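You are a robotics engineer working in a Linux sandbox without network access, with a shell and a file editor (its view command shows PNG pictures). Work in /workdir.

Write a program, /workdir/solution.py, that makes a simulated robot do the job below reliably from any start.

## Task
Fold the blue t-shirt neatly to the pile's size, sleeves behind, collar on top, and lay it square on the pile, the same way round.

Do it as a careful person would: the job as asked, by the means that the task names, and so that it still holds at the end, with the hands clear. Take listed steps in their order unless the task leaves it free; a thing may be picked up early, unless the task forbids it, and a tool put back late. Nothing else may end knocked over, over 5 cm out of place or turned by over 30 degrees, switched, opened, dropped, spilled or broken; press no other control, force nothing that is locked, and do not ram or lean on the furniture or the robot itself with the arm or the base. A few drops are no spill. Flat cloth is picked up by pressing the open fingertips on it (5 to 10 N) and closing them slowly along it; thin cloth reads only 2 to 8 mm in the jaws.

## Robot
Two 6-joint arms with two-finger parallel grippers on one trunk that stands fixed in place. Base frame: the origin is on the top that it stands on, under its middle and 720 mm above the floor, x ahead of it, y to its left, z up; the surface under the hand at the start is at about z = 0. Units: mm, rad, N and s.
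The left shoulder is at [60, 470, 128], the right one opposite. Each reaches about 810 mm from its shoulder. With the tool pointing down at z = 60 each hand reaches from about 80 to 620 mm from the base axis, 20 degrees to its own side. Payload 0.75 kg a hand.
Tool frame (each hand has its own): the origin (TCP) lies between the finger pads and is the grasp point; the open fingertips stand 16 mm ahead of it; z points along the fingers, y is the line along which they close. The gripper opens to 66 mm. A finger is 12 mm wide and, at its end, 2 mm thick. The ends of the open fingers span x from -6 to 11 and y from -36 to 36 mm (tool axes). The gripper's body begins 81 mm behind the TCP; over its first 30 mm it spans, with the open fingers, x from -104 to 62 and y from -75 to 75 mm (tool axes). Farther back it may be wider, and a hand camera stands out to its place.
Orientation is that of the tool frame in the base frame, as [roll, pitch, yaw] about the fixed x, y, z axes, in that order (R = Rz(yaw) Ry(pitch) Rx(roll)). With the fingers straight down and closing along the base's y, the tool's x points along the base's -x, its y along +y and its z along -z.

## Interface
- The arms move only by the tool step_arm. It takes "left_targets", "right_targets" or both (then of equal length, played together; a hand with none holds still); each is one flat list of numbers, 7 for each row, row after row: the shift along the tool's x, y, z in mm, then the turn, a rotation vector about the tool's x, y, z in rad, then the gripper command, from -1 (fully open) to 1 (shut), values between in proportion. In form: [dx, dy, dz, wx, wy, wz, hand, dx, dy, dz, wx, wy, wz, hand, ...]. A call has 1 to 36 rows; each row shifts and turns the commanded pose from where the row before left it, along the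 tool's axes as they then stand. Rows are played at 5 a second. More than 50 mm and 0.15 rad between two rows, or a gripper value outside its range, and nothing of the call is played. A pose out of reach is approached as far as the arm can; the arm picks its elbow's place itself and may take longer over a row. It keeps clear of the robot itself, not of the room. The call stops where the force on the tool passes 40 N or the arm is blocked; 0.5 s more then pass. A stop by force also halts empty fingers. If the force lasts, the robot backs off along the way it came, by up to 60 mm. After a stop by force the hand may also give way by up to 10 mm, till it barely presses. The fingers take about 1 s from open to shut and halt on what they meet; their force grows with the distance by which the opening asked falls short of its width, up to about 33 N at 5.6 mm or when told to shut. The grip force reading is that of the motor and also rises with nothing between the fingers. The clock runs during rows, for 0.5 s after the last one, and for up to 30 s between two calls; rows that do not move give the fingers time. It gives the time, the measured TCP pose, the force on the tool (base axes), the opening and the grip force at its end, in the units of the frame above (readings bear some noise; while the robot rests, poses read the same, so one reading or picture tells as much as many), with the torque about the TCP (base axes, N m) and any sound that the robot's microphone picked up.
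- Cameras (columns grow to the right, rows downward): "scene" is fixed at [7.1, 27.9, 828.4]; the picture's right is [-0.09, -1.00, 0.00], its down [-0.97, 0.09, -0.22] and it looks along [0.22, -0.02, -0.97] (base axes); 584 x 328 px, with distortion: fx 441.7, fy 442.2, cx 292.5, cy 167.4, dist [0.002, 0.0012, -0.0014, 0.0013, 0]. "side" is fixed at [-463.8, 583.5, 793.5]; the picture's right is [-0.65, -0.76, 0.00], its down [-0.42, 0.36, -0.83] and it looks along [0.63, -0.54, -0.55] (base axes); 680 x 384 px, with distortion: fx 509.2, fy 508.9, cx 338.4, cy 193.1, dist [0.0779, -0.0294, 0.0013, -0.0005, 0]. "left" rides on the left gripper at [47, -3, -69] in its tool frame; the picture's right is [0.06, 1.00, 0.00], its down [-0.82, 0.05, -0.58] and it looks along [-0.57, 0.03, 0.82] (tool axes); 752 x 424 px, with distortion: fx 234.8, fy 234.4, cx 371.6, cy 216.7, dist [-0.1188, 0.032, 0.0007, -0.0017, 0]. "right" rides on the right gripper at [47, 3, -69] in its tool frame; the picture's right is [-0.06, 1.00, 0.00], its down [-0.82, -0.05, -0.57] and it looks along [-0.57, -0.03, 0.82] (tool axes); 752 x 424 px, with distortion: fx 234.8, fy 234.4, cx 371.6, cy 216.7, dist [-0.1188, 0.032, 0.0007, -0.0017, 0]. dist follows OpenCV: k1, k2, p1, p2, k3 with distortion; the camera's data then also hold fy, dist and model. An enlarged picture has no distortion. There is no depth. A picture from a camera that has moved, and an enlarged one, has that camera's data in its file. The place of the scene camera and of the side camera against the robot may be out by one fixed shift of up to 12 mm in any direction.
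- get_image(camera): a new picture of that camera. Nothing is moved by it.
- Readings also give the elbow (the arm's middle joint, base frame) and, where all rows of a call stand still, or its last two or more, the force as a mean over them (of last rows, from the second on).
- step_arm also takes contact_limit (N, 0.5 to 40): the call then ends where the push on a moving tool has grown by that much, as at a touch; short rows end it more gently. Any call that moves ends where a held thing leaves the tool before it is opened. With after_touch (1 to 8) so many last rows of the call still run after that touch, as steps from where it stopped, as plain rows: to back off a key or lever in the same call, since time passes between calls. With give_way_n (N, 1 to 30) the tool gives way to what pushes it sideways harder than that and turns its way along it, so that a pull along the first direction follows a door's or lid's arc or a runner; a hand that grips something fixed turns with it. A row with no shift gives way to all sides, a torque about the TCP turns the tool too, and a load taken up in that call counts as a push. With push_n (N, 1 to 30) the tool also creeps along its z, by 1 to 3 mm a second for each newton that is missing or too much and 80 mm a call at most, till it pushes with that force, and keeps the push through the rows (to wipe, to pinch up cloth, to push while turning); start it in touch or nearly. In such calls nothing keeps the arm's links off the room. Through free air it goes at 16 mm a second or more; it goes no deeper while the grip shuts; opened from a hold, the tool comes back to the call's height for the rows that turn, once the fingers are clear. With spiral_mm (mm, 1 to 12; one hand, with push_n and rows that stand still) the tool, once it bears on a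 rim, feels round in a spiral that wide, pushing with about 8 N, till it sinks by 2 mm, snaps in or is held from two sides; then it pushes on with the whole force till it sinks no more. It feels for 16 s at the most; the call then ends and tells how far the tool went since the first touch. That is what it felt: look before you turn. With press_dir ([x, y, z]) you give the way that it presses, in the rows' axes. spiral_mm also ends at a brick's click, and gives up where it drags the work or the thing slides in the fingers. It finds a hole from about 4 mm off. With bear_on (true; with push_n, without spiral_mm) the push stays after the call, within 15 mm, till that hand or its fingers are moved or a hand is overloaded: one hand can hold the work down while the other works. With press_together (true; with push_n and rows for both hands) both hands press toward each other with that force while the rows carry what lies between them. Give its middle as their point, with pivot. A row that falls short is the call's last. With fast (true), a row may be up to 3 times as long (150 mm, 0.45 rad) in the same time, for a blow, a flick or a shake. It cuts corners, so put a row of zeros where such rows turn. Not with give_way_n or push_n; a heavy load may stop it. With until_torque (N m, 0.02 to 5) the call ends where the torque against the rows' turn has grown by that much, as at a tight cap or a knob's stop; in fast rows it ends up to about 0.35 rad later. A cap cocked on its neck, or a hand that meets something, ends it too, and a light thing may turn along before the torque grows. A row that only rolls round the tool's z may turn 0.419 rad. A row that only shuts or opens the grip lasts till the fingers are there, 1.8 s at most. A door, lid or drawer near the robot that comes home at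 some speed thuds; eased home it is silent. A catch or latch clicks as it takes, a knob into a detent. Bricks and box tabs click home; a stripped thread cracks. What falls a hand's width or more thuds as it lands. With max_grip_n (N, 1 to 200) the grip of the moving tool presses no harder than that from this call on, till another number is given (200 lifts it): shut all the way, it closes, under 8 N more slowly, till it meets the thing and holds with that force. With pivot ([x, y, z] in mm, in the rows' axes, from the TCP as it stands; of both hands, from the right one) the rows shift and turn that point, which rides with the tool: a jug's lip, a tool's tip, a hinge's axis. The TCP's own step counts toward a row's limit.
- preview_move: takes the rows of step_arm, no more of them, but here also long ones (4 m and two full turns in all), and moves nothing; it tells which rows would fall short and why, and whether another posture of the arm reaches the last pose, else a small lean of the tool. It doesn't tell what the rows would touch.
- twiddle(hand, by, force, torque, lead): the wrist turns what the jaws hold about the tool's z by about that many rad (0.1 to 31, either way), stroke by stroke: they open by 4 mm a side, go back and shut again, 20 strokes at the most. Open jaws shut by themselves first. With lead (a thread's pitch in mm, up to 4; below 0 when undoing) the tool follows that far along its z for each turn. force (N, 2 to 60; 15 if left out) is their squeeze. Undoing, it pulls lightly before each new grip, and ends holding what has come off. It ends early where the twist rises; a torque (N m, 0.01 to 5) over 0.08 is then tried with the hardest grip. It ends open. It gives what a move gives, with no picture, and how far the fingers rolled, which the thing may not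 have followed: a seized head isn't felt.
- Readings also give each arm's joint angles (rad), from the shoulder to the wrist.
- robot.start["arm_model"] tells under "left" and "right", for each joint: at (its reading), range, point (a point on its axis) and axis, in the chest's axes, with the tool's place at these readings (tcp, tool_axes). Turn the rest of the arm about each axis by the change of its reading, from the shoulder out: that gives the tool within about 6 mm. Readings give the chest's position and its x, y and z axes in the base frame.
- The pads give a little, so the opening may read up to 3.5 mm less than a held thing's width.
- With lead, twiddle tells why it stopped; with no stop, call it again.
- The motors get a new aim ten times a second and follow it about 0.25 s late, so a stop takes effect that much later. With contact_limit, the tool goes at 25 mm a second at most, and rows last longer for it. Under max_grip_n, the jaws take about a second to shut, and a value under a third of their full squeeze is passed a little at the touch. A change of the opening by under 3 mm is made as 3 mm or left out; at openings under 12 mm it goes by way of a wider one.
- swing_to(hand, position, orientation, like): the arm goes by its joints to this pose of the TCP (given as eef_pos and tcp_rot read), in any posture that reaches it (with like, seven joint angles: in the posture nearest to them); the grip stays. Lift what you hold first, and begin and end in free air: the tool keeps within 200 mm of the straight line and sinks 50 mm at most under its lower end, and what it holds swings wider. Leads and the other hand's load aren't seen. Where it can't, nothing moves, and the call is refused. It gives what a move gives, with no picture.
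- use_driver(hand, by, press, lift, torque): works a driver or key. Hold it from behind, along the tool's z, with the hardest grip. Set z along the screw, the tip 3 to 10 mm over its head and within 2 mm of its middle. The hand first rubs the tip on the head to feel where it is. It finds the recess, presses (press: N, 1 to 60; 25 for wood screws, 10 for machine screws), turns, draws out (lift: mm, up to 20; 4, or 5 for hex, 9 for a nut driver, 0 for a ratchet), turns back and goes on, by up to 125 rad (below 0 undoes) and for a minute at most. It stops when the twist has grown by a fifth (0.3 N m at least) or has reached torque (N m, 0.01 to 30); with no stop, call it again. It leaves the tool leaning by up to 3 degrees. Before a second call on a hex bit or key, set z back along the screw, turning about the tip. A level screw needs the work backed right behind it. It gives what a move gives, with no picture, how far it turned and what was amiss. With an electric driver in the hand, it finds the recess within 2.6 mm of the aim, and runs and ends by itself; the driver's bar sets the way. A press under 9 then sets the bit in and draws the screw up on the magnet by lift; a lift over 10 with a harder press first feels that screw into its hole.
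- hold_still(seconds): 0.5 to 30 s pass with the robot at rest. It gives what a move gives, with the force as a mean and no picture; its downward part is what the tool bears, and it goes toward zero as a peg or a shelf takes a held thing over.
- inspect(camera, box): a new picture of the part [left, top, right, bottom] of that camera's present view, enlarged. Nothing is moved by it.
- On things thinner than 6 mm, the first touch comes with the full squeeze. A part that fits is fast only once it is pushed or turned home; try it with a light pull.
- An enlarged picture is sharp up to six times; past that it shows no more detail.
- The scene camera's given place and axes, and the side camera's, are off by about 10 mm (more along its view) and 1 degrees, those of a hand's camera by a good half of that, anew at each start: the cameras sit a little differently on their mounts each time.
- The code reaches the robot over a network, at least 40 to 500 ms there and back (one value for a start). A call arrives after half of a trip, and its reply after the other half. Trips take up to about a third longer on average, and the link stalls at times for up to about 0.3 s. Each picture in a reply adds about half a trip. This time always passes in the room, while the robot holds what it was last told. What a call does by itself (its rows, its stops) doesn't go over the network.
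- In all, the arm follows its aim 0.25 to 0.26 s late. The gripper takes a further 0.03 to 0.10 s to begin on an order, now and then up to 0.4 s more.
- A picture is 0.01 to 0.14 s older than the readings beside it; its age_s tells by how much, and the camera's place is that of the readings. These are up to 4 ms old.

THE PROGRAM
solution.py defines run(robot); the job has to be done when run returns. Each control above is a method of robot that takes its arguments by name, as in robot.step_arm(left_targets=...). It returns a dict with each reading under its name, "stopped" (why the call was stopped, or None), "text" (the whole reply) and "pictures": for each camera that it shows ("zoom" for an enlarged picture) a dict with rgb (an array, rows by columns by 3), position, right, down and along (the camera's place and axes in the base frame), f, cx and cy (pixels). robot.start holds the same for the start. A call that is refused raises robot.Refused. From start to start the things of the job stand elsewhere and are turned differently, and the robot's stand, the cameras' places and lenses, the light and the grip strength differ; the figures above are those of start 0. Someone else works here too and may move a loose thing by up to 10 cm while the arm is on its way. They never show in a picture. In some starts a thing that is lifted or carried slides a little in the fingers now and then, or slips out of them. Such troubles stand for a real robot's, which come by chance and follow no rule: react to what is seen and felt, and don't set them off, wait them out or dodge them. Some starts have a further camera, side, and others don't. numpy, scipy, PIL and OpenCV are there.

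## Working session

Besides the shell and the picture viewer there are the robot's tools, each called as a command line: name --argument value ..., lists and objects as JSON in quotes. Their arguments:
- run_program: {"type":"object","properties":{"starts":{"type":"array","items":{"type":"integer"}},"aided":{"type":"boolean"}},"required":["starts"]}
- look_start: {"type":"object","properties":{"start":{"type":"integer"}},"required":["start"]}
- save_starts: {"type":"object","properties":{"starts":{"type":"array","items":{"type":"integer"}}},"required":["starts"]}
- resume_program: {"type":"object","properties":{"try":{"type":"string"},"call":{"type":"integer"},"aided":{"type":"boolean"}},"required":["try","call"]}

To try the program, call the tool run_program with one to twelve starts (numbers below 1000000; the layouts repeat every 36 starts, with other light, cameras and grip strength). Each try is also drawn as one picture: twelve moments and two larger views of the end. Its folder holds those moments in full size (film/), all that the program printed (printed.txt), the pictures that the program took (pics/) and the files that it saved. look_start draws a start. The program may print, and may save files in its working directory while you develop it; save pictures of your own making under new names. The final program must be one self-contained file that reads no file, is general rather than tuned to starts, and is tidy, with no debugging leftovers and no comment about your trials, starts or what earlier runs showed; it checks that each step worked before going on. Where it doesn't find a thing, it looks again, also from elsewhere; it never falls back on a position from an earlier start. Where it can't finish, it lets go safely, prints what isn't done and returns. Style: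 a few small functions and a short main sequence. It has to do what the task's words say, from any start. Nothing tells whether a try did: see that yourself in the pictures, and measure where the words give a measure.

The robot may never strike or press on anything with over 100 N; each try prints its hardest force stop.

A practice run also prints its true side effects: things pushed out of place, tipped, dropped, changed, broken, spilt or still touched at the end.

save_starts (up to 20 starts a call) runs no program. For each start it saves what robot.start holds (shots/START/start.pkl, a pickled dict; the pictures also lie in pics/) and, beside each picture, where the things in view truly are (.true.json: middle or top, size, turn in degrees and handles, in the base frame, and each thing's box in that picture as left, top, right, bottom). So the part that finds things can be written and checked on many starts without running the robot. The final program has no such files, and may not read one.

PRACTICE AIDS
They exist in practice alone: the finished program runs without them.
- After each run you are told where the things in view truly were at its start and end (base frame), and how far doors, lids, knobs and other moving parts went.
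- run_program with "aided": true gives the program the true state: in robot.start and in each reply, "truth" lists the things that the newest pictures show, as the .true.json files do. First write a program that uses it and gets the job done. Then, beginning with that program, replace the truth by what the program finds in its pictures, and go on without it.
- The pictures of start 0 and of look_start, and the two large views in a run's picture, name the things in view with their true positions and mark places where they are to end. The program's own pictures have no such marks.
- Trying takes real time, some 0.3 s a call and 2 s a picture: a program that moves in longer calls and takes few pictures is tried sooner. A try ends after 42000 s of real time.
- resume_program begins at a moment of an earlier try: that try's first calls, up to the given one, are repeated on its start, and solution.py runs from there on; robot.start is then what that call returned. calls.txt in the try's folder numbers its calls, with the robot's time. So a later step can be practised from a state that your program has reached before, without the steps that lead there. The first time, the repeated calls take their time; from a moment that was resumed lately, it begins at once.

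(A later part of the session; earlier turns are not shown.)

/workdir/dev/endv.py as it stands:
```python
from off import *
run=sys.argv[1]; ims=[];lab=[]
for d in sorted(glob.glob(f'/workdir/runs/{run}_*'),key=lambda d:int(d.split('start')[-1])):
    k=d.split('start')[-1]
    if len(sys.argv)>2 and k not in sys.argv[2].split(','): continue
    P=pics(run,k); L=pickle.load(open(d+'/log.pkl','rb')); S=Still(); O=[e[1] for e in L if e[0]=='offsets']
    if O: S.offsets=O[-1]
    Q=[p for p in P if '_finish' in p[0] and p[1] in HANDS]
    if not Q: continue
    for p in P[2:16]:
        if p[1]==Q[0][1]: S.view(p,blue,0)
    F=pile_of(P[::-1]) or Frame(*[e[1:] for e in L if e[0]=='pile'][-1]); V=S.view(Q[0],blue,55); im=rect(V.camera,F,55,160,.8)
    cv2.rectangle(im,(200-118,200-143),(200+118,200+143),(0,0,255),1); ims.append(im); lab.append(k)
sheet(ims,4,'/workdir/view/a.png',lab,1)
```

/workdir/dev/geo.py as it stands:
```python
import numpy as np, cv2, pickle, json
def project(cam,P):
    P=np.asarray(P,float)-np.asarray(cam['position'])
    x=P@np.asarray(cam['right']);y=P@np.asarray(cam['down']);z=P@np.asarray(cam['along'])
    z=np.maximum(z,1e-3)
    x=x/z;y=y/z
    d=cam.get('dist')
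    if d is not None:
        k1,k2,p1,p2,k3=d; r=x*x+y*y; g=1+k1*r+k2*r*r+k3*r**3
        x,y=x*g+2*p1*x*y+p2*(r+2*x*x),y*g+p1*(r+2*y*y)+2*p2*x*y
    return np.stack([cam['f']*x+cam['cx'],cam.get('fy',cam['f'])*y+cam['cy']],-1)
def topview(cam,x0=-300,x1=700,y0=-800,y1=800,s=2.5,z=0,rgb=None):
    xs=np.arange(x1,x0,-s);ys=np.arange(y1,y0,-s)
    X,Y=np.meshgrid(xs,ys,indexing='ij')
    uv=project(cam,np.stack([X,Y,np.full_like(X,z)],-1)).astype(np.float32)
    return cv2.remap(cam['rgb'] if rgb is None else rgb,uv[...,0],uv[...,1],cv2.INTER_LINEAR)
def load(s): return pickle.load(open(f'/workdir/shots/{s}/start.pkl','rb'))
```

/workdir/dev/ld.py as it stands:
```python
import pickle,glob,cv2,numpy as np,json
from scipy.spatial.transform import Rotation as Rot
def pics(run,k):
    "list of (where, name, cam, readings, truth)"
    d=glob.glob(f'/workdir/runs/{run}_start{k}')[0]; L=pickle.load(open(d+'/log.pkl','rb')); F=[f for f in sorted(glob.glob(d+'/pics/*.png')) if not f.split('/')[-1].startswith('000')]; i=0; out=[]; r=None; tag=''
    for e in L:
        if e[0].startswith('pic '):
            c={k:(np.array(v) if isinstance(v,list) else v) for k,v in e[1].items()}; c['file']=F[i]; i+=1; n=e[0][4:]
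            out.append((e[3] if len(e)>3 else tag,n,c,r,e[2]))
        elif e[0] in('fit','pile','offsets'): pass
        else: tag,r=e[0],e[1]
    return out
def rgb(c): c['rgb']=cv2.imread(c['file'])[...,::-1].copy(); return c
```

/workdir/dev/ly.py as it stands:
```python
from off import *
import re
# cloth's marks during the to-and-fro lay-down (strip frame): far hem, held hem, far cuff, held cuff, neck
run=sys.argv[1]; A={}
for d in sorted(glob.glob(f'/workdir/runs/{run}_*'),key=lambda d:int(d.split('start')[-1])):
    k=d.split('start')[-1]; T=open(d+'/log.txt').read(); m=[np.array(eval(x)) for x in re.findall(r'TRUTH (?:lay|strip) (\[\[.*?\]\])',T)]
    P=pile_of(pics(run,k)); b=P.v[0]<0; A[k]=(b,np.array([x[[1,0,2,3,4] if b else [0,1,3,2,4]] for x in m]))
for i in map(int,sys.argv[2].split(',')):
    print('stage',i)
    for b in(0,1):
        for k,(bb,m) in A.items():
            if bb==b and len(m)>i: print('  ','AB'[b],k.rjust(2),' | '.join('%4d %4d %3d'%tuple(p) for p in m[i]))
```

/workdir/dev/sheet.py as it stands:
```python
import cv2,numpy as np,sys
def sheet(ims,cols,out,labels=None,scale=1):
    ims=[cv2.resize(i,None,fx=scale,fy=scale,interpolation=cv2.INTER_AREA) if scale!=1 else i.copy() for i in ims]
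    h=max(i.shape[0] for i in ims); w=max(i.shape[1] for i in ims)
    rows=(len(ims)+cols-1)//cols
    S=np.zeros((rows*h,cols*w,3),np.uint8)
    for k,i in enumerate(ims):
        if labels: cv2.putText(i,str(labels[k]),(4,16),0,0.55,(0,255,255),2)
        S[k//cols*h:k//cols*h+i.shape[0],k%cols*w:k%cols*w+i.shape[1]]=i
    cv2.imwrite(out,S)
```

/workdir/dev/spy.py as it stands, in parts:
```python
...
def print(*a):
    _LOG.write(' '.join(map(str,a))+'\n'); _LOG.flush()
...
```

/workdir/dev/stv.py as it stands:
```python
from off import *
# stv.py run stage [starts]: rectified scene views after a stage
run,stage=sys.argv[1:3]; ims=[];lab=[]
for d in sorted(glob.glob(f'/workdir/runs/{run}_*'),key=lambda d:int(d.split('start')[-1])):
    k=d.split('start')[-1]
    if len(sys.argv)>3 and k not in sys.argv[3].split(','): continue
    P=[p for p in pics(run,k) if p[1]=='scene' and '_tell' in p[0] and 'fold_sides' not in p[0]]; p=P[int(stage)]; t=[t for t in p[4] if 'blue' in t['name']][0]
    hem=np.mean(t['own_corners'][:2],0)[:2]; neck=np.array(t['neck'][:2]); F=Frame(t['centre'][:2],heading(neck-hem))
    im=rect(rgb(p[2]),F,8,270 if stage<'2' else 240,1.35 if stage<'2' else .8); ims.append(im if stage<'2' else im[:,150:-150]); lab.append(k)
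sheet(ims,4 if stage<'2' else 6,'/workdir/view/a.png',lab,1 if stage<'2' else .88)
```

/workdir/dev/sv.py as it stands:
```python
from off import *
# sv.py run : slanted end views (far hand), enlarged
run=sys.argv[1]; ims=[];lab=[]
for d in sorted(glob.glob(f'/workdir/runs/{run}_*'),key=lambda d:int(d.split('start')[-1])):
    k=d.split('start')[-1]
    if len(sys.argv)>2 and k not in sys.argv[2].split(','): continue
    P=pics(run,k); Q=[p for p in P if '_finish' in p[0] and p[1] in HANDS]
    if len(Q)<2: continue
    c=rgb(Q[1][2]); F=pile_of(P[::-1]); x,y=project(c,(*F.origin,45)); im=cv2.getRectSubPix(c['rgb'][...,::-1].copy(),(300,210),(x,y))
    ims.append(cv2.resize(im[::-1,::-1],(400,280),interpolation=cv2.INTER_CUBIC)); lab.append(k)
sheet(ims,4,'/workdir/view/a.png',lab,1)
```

```bash
cd /workdir/dev; grep "gaps\|Not done\|errors\|CRASH" ../runs/028_*/log.txt | sed 's/..\/runs\/028_//; s/\/log.txt//; s/np.float64//g'; python3 ly.py 028 2,3,5; python3 cf.py 028; python3 endv.py 028
```

```text
start19:errors {'right': (16.0), 'left': (-3.0)}
start19:gaps [[1.5, -2.5], [9.5, 2.5], [11.5, 5.5], [6.0, -18.0]]
start26:errors {'right': (5.0), 'left': (-10.0)}
start26:gaps [[-1.5, -9.5], [2.5, -5.5], [12.5, -0.5], [-6.0, -10.0]]
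start29:errors {'right': (-24.0), 'left': (-7.0)}
start29:gaps [[-10.5, -19.5], [2.5, -12.5], [3.5, -9.5], [-2.0, -13.0]]
start29:Not done: the shirt does not lie within 25 mm of the pile's size and edges
start33:errors {'right': (-15.0), 'left': (5.0)}
start33:gaps [[-0.5, -10.5], [14.5, -11.5], [10.5, -8.5], [5.0, -22.0]]
start40:errors {'right': (-8.0), 'left': (-9.0)}
start40:gaps [[0.5, -13.5], [5.5, -6.5], [10.5, -4.5], [-2.0, -9.0]]
start46:errors {'right': (-8.0), 'left': (-7.0)}
start46:gaps [[-4.5, -9.5], [5.5, -2.5], [11.5, -2.5], [-5.0, -14.0]]
start5:errors {'right': (1.0), 'left': (-8.0)}
start5:gaps [[-0.5, 0.5], [17.5, 7.5], [22.5, 15.5], [-6.0, -3.0]]
start5:Not done: the shirt does not lie within 25 mm of the pile's size and edges
start52:errors {'right': (16.0), 'left': (2.0)}
start52:gaps [[-1.5, 1.5], [-0.5, 11.5], [-2.5, 9.5], [7.0, -24.0]]
start61:errors {'right': (9.0), 'left': (13.0)}
start61:gaps [[-13.5, 3.5], [-10.5, 9.5], [-7.5, 12.5], [1.0, -24.0]]
start67:errors {'right': (-3.0), 'left': (5.0)}
start67:gaps [[-14.5, -7.5], [-2.5, -6.5], [-1.5, -2.5], [-3.0, -9.0]]
start70:errors {'right': (12.0), 'left': (-4.0)}
start70:Not done: an arm fell short of its goal
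start9:errors {'right': (-16.0), 'left': (-11.0)}
start9:gaps [[-14.5, -7.5], [2.5, -4.5], [-2.5, 3.5], [-6.0, -14.0]]
stage 2
   A 19  -50  431   2 | -103  428 128 |   61  105   1 |  -89   87  37 | -123    8  96
   A 52  -27  430   2 |  -85  427 132 |   70  101   4 |  -93   85  39 | -123    8  93
   A 61  -13  427   2 |  -94  425 137 |   70  107   2 |  -86   89  45 | -112    6  92
   A 70  -35  429   2 |  -83  431 136 |   55   99   3 |  -90   88  37 | -122    8 100
   B  5  -47  424   2 |  -94  416 134 |   53  103   2 |  -73   77  39 | -112    4 101
   B  9  -58  412   2 |  -85  424 124 |   48   88   7 |  -66   79  55 | -121    5 108
   B 26  -53  429   2 |  -91  425 120 |   56  117   5 |  -80   81  53 | -100    4 103
   B 29  -66  420   2 | -101  420 117 |   36  106   2 |  -78   77  48 | -122    3 109
   B 33  -30  421   2 |  -91  419 108 |   40  101   4 |  -71   71  38 | -101    0 106
   B 40  -53  425   2 |  -74  423 116 |   45  101   6 |  -86   82  43 | -106    3 103
   B 46  -60  428   2 |  -97  422 128 |   51  112   3 |  -70   81  53 | -105    6  96
   B 67  -44  417   2 |  -88  420 109 |   55   98   3 |  -75   69  39 | -106   -2 103
stage 3
   A 19  -49  430   2 |   17  427  44 |   61  105   1 |  -40   87   9 |  -11    8  21
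   A 52  -28  430   2 |   37  426  41 |   70  101   2 |  -17   81  12 |    0    6  20
   A 61  -12  428   2 |   48  424  52 |   70  107   1 |  -31   90  10 |   -8    6  15
   A 70  -34  428   2 |   35  433  41 |   55   99   1 |  -33   87  17 |  -11    8  32
   B  5  -46  424   2 |   16  421  40 |   53  103   2 |  -60   78  13 |  -18    1  29
   B  9  -57  413   2 |   15  426  32 |   47   88   6 |  -60   85  10 |  -39    1  34
   B 26  -51  429   2 |   11  426  18 |   56  117   5 |  -47   79  14 |  -11    4  29
   B 29  -66  420   2 |    2  424  24 |   36  106   2 |  -71   79  15 |  -44    4  24
   B 33  -22  429   2 |   21  424  25 |   41  103   3 |  -66   83  14 |  -32    5  26
   B 40  -48  425   2 |   28  423  21 |   45  101   5 |  -64   81   9 |  -21    2  25
   B 46  -58  428   2 |   17  422  41 |   51  112   2 |  -52   91  10 |  -25    3  23
   B 67  -40  416   2 |   34  422  22 |   55   98   2 |  -56   71  17 |   -9   -3  21
stage 5
   A 19  -45  428   2 |   55  428   4 |   63  104   1 |  -37   86   8 |   16    9   2
   A 52  -26  427   2 |   62  425   2 |   71  100   1 |  -17   82   9 |   19    5   2
   A 61  -10  429   2 |   87  422   9 |   72  108   1 |  -27   92  12 |   12    7   2
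   A 70  -33  428   2 |   64  429   2 |   57   98   1 |  -23   85  17 |   18    7   2
   B  5  -37  422   1 |   50  420   2 |   63  104   1 |  -46   76  13 |   13    1   2
   B  9  -44  416   2 |   31  424   2 |   55   90   1 |  -48   87   9 |   -9    4   2
   B 26  -41  428   1 |   23  424   2 |   61  119   1 |  -37   76  12 |   14    8   2
   B 29  -58  421   1 |   15  426   2 |   39  107   1 |  -66   81   9 |  -20    9   2
   B 33  -17  430   2 |   47  425   2 |   47  105   2 |  -57   84  16 |   -4   11   2
   B 40  -47  425   2 |   33  425   2 |   51  102   3 |  -55   80  12 |    4    5   2
   B 46  -55  429   2 |   47  421   4 |   57  115   1 |  -44   91  12 |   -2    9   2
   B 67  -31  416   1 |   40  422   2 |   57  100   1 |  -51   72  15 |   14    2   2
028  5  | F  w 5.2 l 0.89 dl   9  10 c0  -56 cuff   35 sh  88>101 hem  28 | N* w 5.1 l 0.40 dl  -1 -20 c0  -53 cuff   64 sh  79>136 hem  79
028  9  | F  w 5.2 l 0.91 dl  14  16 c0  -38 cuff   16 sh  91>106 hem  -6 | N* w 5.2 l 0.40 dl  15  16 c0  -66 cuff   51 sh  74> 93 hem   1
028 19  | F* w 6.0 l 0.89 dl  70  44 c0  -52 cuff   28 sh  87>105 hem  23 | N  w 6.6 l 0.36 dl  15  15 c0  -49 cuff   26 sh  94>107 hem   6
028 26  | F  w 5.0 l 0.93 dl  13  13 c0  -48 cuff   39 sh  86>109 hem  30 | N* w 5.8 l 0.34 dl  15  15 c0  -51 cuff   78 sh  53> 49 hem  17
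028 29  | F  w 5.9 l 0.92 dl  15  15 c0  -49 cuff   13 sh  87>100 hem  36 | N* w 5.9 l 0.30 dl  17  17 c0  -55 cuff   63 sh  88> 98 hem -40
028 33  | F  w 6.2 l 0.93 dl  15  17 c0  -55 cuff   42 sh  88>106 hem  39 | N* w 6.2 l 0.37 dl  16  16 c0  -48 cuff   66 sh  50> 75 hem  15
028 40  | F  w 6.2 l 0.93 dl  14  14 c0  -58 cuff   24 sh  69> 95 hem  -1 | N* w 6.4 l 0.36 dl  18  19 c0  -49 cuff   81 sh  55> 50 hem  12
028 46  | F  w 5.8 l 0.94 dl  15  14 c0  -42 cuff   36 sh  96>105 hem -11 | N* w 6.2 l 0.31 dl  -7  -1 c0  -59 cuff   84 sh  78> 77 hem  -4
028 52  | F* w 6.2 l 0.88 dl  58  38 c0  -57 cuff   45 sh  87> 87 hem   5 | N  w 6.0 l 0.36 dl  12  12 c0  -32 cuff   53 sh  88> 87 hem  -7
028 61  | F* w 6.2 l 0.94 dl  12  13 c0  -58 cuff   36 sh  82>109 hem  27 | N  w 6.4 l 0.32 dl  15  15 c0  -41 cuff   33 sh  94>104 hem -18
028 67  | F  w 5.5 l 0.90 dl  20  19 c0  -66 cuff   22 sh  87> 98 hem   7 | N* w 5.5 l 0.28 dl  20  21 c0  -42 cuff   91 sh  76> 90 hem  22
028 70  | F* w 6.4 l 0.93 dl  15  14 c0  -42 cuff   69 sh  88> 87 hem  33 | N  w 5.9 l 0.48 dl  -3  -3 c0  -38 cuff   29 sh  80> 87 hem -50
held 12 cuff [ 27.1 -37.8   0.3] res 10.6
held 12 sh [107.8  53.8   0.4] res 5.3
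held 12 hem [ 33.8 260.3  -0.3] res 20.4
first 12 cuff [ 54.5 -46.3  -0.4] res 13.8
first 12 sh [106.2 -19.9   1.2] res 16.5
first 12 hem [ 15.  -15.9  -0. ] res 26.2
```

View /workdir/view/a.png

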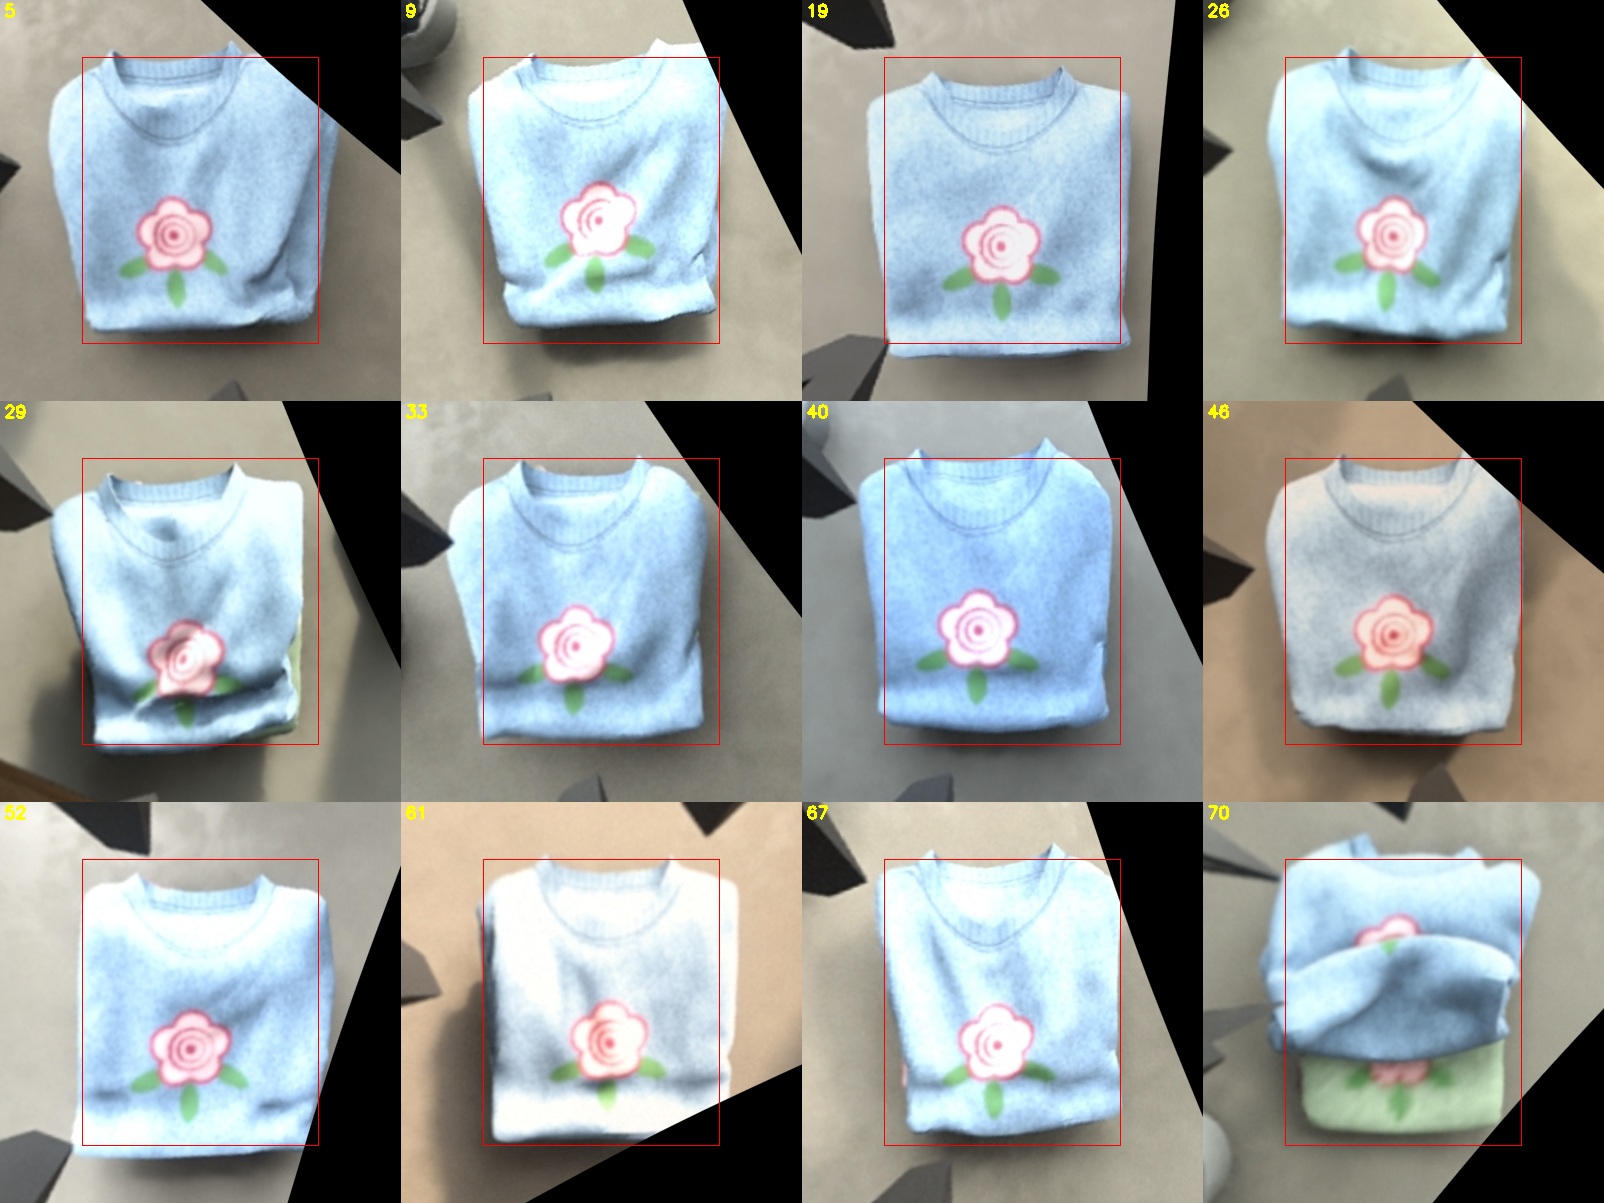

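```bash
cd /workdir/dev; grep -n "lay_on_pile" -A2 ../runs/028_start70/log.txt | tail -42 | cut -c1-230; grep -A12 "Not done" ../runs/028_start70/log.txt | cut -c1-200; grep WARN ../runs/028_start*/log.txt | cut -c1-260
```

```text
201:116 lay_on_pile wall 3 clock 154.9 
202-    l cmd [363. 216.  78.] off [-0.4 -2.4  1. ] rot [ 0.1  0.2 -0.2] tilt 53 cross -3 F [1.5, 0.0, 3.7] w 65.6 gf 0
203-    r cmd [268. 160.  75.] off [-0.9  1.2  1. ] rot [-0.2 -0.4  0.1] tilt 28 cross 4 F [1.0, 1.0, 4.7] w 66.0 gf 0
204:117 lay_on_pile.pinch wall 1 clock 156.1 
205-    l cmd [362. 215.  43.] off [-0.5 -0.2  5. ] rot [-0.4 -0.6 -0.3] tilt 52 cross -3 F [2.5, -1.7, 4.5] w 61.6 gf 0
206-    r cmd [269. 158.  38.] off [-1.8  0.5  6. ] rot [ 0.2 -0.1 -0.3] tilt 26 cross -4 F [0.4, 1.8, 4.9] w 62.0 gf 0
207:118 lay_on_pile.pinch wall 21 clock 157.4 
208-    l cmd [362. 215.  22.] off [1.5 1.1 4. ] rot [-0.3 -0.4 -0.1] tilt 53 cross -3 F [-1.1, 1.1, 5.2] w 61.6 gf 0
209-    r cmd [269. 157.  15.] off [-1.6  1.   5.4] rot [-0.  -0.   0.1] tilt 26 cross -4 F [3.5, 17.9, 6.0] w 61.8 gf 0
210:119 lay_on_pile.pinch.press_and_shut wall 299 clock 164.4 
211-    l cmd [362. 215.  22.] off [ 1.4 -2.2  1.1] rot [-1.3 -0.2  0.3] tilt 53 cross -2 F [-3.6, 2.6, 12.8] w 6.8 gf 21
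212-    r cmd [269. 157.  15.] off [0.  2.4 5.1] rot [ 2.2 -0.7  0.1] tilt 28 cross -3 F [-4.1, -14.8, 9.5] w 7.0 gf 10
213:120 lay_on_pile.pinch.press_and_shut.set_jaws wall 52 clock 165.3 
214-    r cmd [269. 157.  12.] off [0.2 2.3 8. ] rot [ 2.1 -0.7 -0. ] tilt 28 cross -3 F [1.3, 5.7, 13.0] w 6.2 gf 19
215:121 lay_on_pile wall 231 clock 171.5 
216-    l cmd [331. -55. 288.] off [-4.5 -3.  -8. ] rot [ 0.3  0.1 -0.7] tilt 62 cross -2 F [6.4, -8.3, 2.0] w 6.4 gf 21
217-    r cmd [ 372. -177.  279.] off [ -9.4   1.5 -14.1] rot [0.9 0.7 1.1] tilt 26 cross -1 F [-11.3, -1.3, -5.1] w 5.9 gf 19
--
219:124 lay_on_pile wall 45 clock 172.8 
220-    l cmd [330. -57. 255.] off [-3.9 -0.9  5.9] rot [ 0.  -0.6 -0.3] tilt 62 cross -2 F [1.8, -2.5, 4.8] w 6.4 gf 20
221-    r cmd [ 366. -178.  260.] off [-5.7  1.6 -3.5] rot [0.4 1.6 0.9] tilt 26 cross -2 F [11.5, 11.4, 4.6] w 5.9 gf 19
222:125 lay_on_pile wall 45 clock 174.0 
223-    l cmd [314. -59. 253.] off [-2.1 -2.6 -8.8] rot [ 1.2  0.3 -0.2] tilt 61 cross -2 F [9.4, -17.4, -0.3] w 6.4 gf 19
224-    r cmd [ 352. -183.  246.] off [-4.5  0.8 -2.8] rot [0.5 1.4 0.7] tilt 26 cross -2 F [10.5, 10.6, 3.5] w 5.9 gf 19
225:126 lay_on_pile wall 48 clock 175.2 
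226-    l cmd [257. -76. 217.] off [-3.1 -1.   0.6] rot [ 0.7 -0.3 -0.1] tilt 62 cross -2 F [5.2, -11.4, -1.5] w 6.4 gf 20
227-    r cmd [ 293. -200.  213.] off [-4.3 -0.4 -0.4] rot [0.7 1.2 0.8] tilt 26 cross -2 F [7.4, 10.6, 2.8] w 5.9 gf 19
228:127 lay_on_pile wall 64 clock 176.7 
229-    l cmd [ 170. -106.  126.] off [48.  16.3 51.4] rot [ 1.7  1.2 -1. ] tilt 62 cross -2 F [-0.2, -4.7, 1.3] w 6.4 gf 20
230-    r cmd [ 197. -228.  121.] off [44.5 11.9 46. ] rot [ 0.5  0.9 -0.1] tilt 26 cross -2 F [7.2, 9.4, 2.5] w 5.9 gf 20
--
251:WARN spread/basel:-48 lay_on_pile/windowl:-20
252-total wall 2888
Not done: an arm fell short of its goal
128 put_down wall 29 clock 177.5 
    l cmd [215. -94.  90.] off [ 1.9  4.1 82.4] rot [ 2.8 -0.2  0.6] tilt 62 cross -1 F [-1.0, -5.6, 0.9] w 6.4 gf 20
    r cmd [ 238. -217.   79.] off [ 1.5  1.5 68.3] rot [ 0.7 -1.1 -0.7] tilt 26 cross -3 F [0.2, 4.8, 6.0] w 5.9 gf 19
129 park.rise wall 31 clock 178.2 
    r cmd [ 242. -214.  168.] off [ -2.1  -1.3 -11.9] rot [-0.8  1.2  0.1] tilt 26 cross -3 F [0.9, 3.8, -4.1] w 5.9 gf 19
130 park wall 36 clock 179.6 
    l cmd [210. 375. 324.] off [   6.9 -461.8 -158.3] rot [-47.9  -8.6  14.5] tilt 61 cross -1 F [1.8, -8.4, -3.2] w 66.0 gf 0
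    r cmd [ 222. -378.  320.] off [  19.9  143.8 -145.8] rot [13.6  2.8 16.3] tilt 24 cross -2 F [2.3, 1.3, -7.0] w 66.0 gf 0
FINISH
  TRUTH end [[-61, 84, 46], [18, 83, 56], [6, 71, 60], [-12, 59, 50], [15, 132, 5]] top 121.0 corners [[-97, -35], [85, -23], [102, 123], [-72, 137]]
133 _finish.look_at_pile wall 16 clock 181.9 
    r cmd [ 215. -136.  294.] off [-0.9 -0.4  7.2] rot [ 0.3 -0.7  0.2] tilt 11 cross -5 F [-4.1, -11.1, -7.5] w 66.0 gf 0
../runs/028_start19/log.txt:WARN spread/basel:-36
../runs/028_start26/log.txt:WARN lay_collar/baser:-15
../runs/028_start29/log.txt:WARN lay_collar/baser:-18 lay_on_pile/basel:-13
../runs/028_start33/log.txt:WARN take.home_in/polel:-36 take.pinch/polel:-60 take.pinch.press_and_shut/polel:-60 spread/polel:-36 take.home_in/hands:-10 lay_collar/baser:-17 lay_on_pile/poler:-31 lay_on_pile/basel:-39 lay_on_pile/hands:-11 lay_on_pile.let_go.s
../runs/028_start40/log.txt:WARN take.home_in/hands:-11 lay_collar/baser:-12 lay_on_pile/poler:-32
../runs/028_start46/log.txt:WARN lay_collar/baser:-23 lay_on_pile/basel:-41
../runs/028_start5/log.txt:WARN take.home_in/polel:-13 take.pinch/polel:-47 take.pinch.press_and_shut/polel:-47 take.pinch.press_and_shut.set_jaws/polel:-48 spread/polel:-37 lay_on_pile.pinch/hands:-10 lay_on_pile/hands:-13 lay_on_pile/poler:-19 lay_on_pile/ba
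../runs/028_start52/log.txt:WARN spread/basel:-41
../runs/028_start61/log.txt:WARN spread/basel:-44 lay_on_pile.let_go/baser:-20 check_result.park.rise/baser:-21 check_result.park/baser:-20 check_result.park/polel:-21
../runs/028_start67/log.txt:WARN lay_collar/baser:-11 lay_on_pile/poler:-22 lay_on_pile/basel:-13
../runs/028_start70/log.txt:WARN spread/basel:-48 lay_on_pile/windowl:-20
../runs/028_start9/log.txt:WARN take.home_in/hands:-12 lay_collar/hands:-10 lay_collar/baser:-12 lay_on_pile/poler:-36
```

```bash
cd /workdir/dev; python3 sv.py 028
```

```text
(no output)
```

View /workdir/view/a.png

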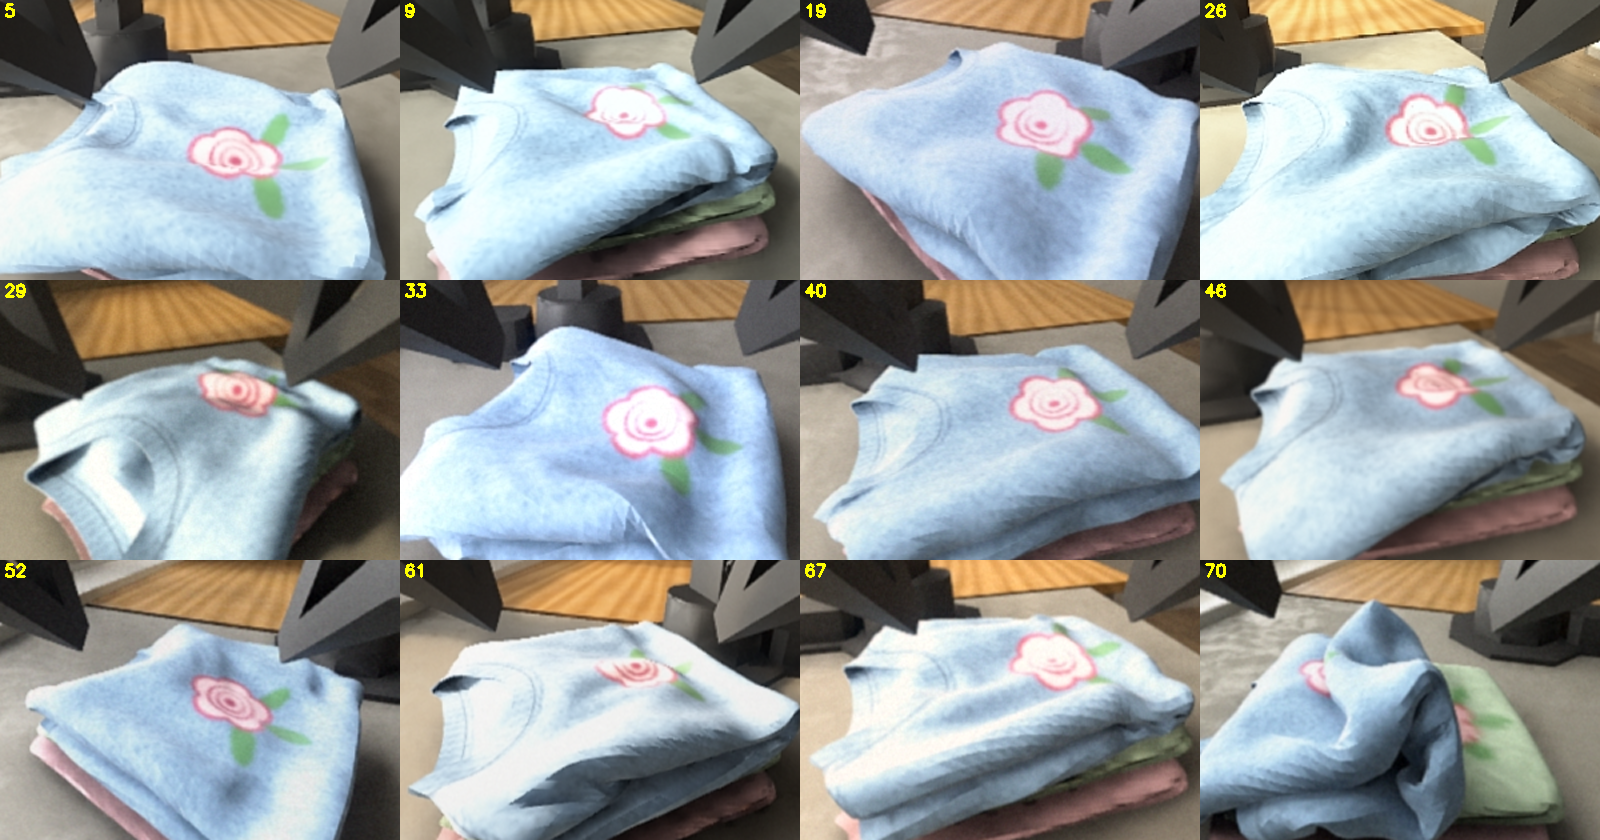

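```bash
cd /workdir/dev; cat > j1.py <<'E'
from off import *
for k in sys.argv[2:]:
    L=pickle.load(open(f'/workdir/runs/{sys.argv[1]}_start{k}/log.pkl','rb')); print(k)
    for e in L:
        if isinstance(e[0],str) and (e[0].startswith('lay_on_pile') or e[0].startswith('put_down') or e[0]=='park') and isinstance(e[1],dict) and 'left_joint angles' in e[1] and e[1]['clock']>150:
            np.set_printoptions(precision=2); print('  ',e[0][:20].ljust(20),e[1]['clock'],np.array(e[1]['left_joint angles']),np.array(e[1]['right_joint angles']))
E
python3 j1.py 028 70 52 | cut -c1-170; python3 - <<'E'
import pickle
s=pickle.load(open('/workdir/shots/0/start.pkl','rb'))
for j in s['arm_model']['left']['joints'] if 'joints' in s['arm_model']['left'] else s['arm_model']['left'].items(): print(j)
E
grep -n "^127\|^128\|^126" ../runs/028_start70/calls.txt | cut -c1-600
```

```text
70
   lay_on_pile          154.9 [ 0.39  0.59  0.    1.48  0.66  1.74 -2.32] [ 1.34  1.02  0.    0.48 -0.3   1.25  0.84]
   lay_on_pile.pinch    156.1 [ 0.39  0.63  0.    1.51  0.65  1.67 -2.39] [ 1.33  1.06  0.    0.52 -0.29  1.22  0.57]
   lay_on_pile.pinch    157.4 [ 0.39  0.68  0.    1.51  0.65  1.63 -2.41] [ 1.33  1.07  0.    0.57 -0.29  1.15  0.57]
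   lay_on_pile.pinch.pr 164.4 [ 0.39  0.69  0.    1.52  0.67  1.62 -2.43] [ 1.33  1.03  0.    0.67 -0.31  1.07  0.61]
   lay_on_pile.pinch.pr 165.3 [ 0.39  0.69  0.    1.52  0.67  1.62 -2.43] [ 1.33  1.03  0.    0.66 -0.31  1.07  0.61]
   lay_on_pile          171.5 [ 1.02  0.21  0.    1.47  0.59  0.47 -0.64] [ 0.58  0.09  0.    1.4   0.42  1.5  -1.29]
   lay_on_pile          172.8 [ 1.02  0.22  0.    1.52  0.64  0.41 -0.69] [ 0.58  0.08  0.    1.44  0.42  1.47 -1.3 ]
   lay_on_pile          174.0 [ 1.06  0.22  0.    1.57  0.64  0.36 -0.69] [ 0.59  0.03  0.    1.55  0.42  1.41 -1.32]
   lay_on_pile          175.2 [ 1.21  0.21  0.    1.69  0.41  0.19 -0.41] [ 0.64 -0.15  0.    1.86  0.43  1.27 -1.34]
   lay_on_pile          176.7 [ 1.31  0.26  0.    1.76 -0.56  0.05  0.61] [ 0.7  -0.28  0.    2.14  0.45  1.1  -1.35]
   put_down             177.5 [ 1.31  0.27  0.    1.76 -0.76  0.04  0.8 ] [ 0.71 -0.27  0.    2.2   0.46  1.02 -1.39]
   park                 179.6 [ 1.31  0.27  0.    1.78 -0.92  0.04  0.96] [ 0.68 -0.32  0.    2.14  0.4   1.15 -1.3 ]
52
   lay_on_pile          164.8 [ 0.58  0.64  0.    1.4   0.7   1.66 -2.24] [ 1.36  0.73  0.    0.99 -0.28  1.23  0.94]
   lay_on_pile.pinch    166.1 [ 0.57  0.69  0.    1.42  0.7   1.6  -2.3 ] [ 1.35  0.75  0.    1.06 -0.29  1.13  0.97]
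   lay_on_pile.pinch    167.6 [ 0.57  0.73  0.    1.43  0.7   1.56 -2.33] [ 1.35  0.78  0.    1.09 -0.3   1.07  0.99]
   lay_on_pile.pinch.pr 171.8 [ 0.57  0.73  0.    1.43  0.71  1.56 -2.34] [ 1.35  0.77  0.    1.1  -0.31  1.04  1.  ]
   lay_on_pile          178.1 [ 1.12  0.89  0.    0.61  0.59  0.21 -1.34] [ 0.16 -0.33  0.    1.83  0.42  1.38 -1.07]
   lay_on_pile          179.9 [ 1.12  0.92  0.    0.54  0.37  0.35 -1.09] [ 0.17 -0.34  0.    1.88  0.41  1.34 -1.09]
   lay_on_pile          181.8 [ 1.09  0.92  0.    0.5   0.54  0.54 -1.16] [ 0.2  -0.38  0.    1.96  0.41  1.29 -1.08]
   lay_on_pile          183.4 [ 1.04  0.93  0.    0.51  0.92  0.94 -1.17] [ 0.35 -0.55  0.    2.19  0.38  1.17 -0.96]
   lay_on_pile          185.3 [ 1.14  0.69  0.    1.24  1.18  0.72 -1.56] [ 0.87 -0.73  0.    2.6   0.21  0.78 -0.48]
   lay_on_pile          186.6 [ 1.23  0.64  0.    1.49  1.44  0.61 -1.85] [ 1.3  -0.68  0.    2.75 -0.1   0.55  0.13]
   lay_on_pile          187.9 [ 1.25  0.62  0.    1.57  1.56  0.57 -1.96] [ 1.44 -0.63  0.    2.77 -0.27  0.48  0.41]
   lay_on_pile.let_go.s 189.4 [ 1.25  0.62  0.    1.57  1.58  0.57 -1.98] [ 1.46 -0.62  0.    2.77 -0.27  0.48  0.41]
   lay_on_pile.let_go   190.7 [ 1.27  0.51  0.    1.57  1.41  0.58 -1.76] [ 1.55 -0.74  0.    2.6  -0.25  0.8   0.44]
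   park                 199.2 [ 0.34 -0.59  0.    1.8   0.18  1.86 -1.16] [ 0.36 -0.59  0.    1.8   0.18  1.81 -1.13]
('at', [0.87755, 0.11275, 0.0, 1.42681, -0.00105, 1.6174, 0.87179])
('range', [[-3.05433, 3.05433], [-1.81514, 1.22173], [0.0, 0.0], [0.03491, 3.10669], [-3.05433, 3.05433], [-1.8326, 2.19911], [-3.05433, 3.05433]])
('point', [[60.0, 470.0, -48.0], [60.0, 470.0, 0.0], [60.0, 470.0, 0.0], [119.4, 398.5, 291.4], [247.1, 244.8, 297.6], [311.0, 167.9, 300.8], [310.1, 169.2, 196.0]])
('axis', [[0.0, 0.0, -1.0], [0.7692, 0.6391, 0.0], [0.0, 0.0, 0.0], [0.7692, 0.6391, 0.0], [-0.6387, 0.7688, -0.0311], [0.7691, 0.6391, 0.001], [0.0091, -0.0126, 0.9999]])
('slides', [False, False, False, False, False, False, False])
('tcp', [309.3, 170.4, 101.0])
('tool_axes', [[-1.0, 0.0049, 0.0084], [0.005, 0.9999, 0.0125], [-0.0083, 0.0126, -0.9999]])
126:126 175.2 s step_arm
127:127 176.7 s step_arm
128:128 177.5 s step_arm
```

```bash
cd /workdir/dev
python3 stv.py 028 2; for k in 5 9 26 33 29 40 46 67 19 61 52 70; do echo -n "$k: "; grep -A6 "check_pile.look_at_pile" ../runs/028_start$k/log.txt | grep "FIT\|vs truth" | tr '\n' ' ' | tr -s ' '; grep "PILE near" ../runs/028_start$k/log.txt | tr '\n' ' '; grep WIDTH ../runs/028_start$k/log.txt | awk '{printf "%d ",$2}'; echo; done
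```

```text
5:  FIT 0.73 moved [0. 0.] turn 0 vs truth [-1.7 4.2] -0   PILE near [-1.7  4.2] turn -0.0 174 176 188 190 174 
9:  FIT 0.72 moved [0. 0.] turn 0 vs truth [1.6 9.3] 1   PILE near [1.6 9.3] turn 1.3 174 177 182 184 179 
26:  FIT 0.64 moved [0. 0.] turn 0 vs truth [0.4 1.3] -1   PILE near [0.4 1.3] turn -1.0 184 189 176 180 178 
33:  FIT 0.70 moved [0. 0.] turn 0 vs truth [-5.3 7.8] -0   PILE near [-5.3  7.8] turn -0.1 164 170 181 181 170 
29:  FIT 0.65 moved [0. 0.] turn 0 vs truth [-1.9 -4. ] 2   PILE near [-1.9 -4. ] turn 2.0 161 157 184 189 173 
40:  FIT 0.71 moved [0. 0.] turn 0 vs truth [-2.7 8. ] 2   PILE near [-2.7  8. ] turn 1.5 172 178 183 183 176 
46:  FIT 0.69 moved [0. 0.] turn 0 vs truth [0.7 4.4] 0   PILE near [0.7 4.4] turn 0.4 174 177 190 193 171 
67:  FIT 0.64 moved [0. 0.] turn 0 vs truth [2.8 5.3] 2   PILE near [2.8 5.3] turn 1.9 183 187 173 174 178 
19:  FIT 0.67 moved [4. 0.] turn 0 vs truth [ 5.4 -4. ] 1   PILE near [ 4. -5.] turn 0.1 187 188 192 196 185 
61:  FIT 0.51 moved [ 4. -4.] turn 0 vs truth [4.8 6.2] 1   PILE near [0.7 2.9] turn 1.3 178 188 200 204 188 
52:  FIT 0.64 moved [ 4. -0.] turn 0 vs truth [ 2.3 -1.8] -0   PILE near [ 1.7 -2.7] turn -0.1 192 197 186 190 191 
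70:  FIT 0.70 moved [ 0. -4.] turn 0 vs truth [-3.9 0.6] 2   PILE near [-2.8  1.2] turn 1.8 182 188 189 192 188 
```

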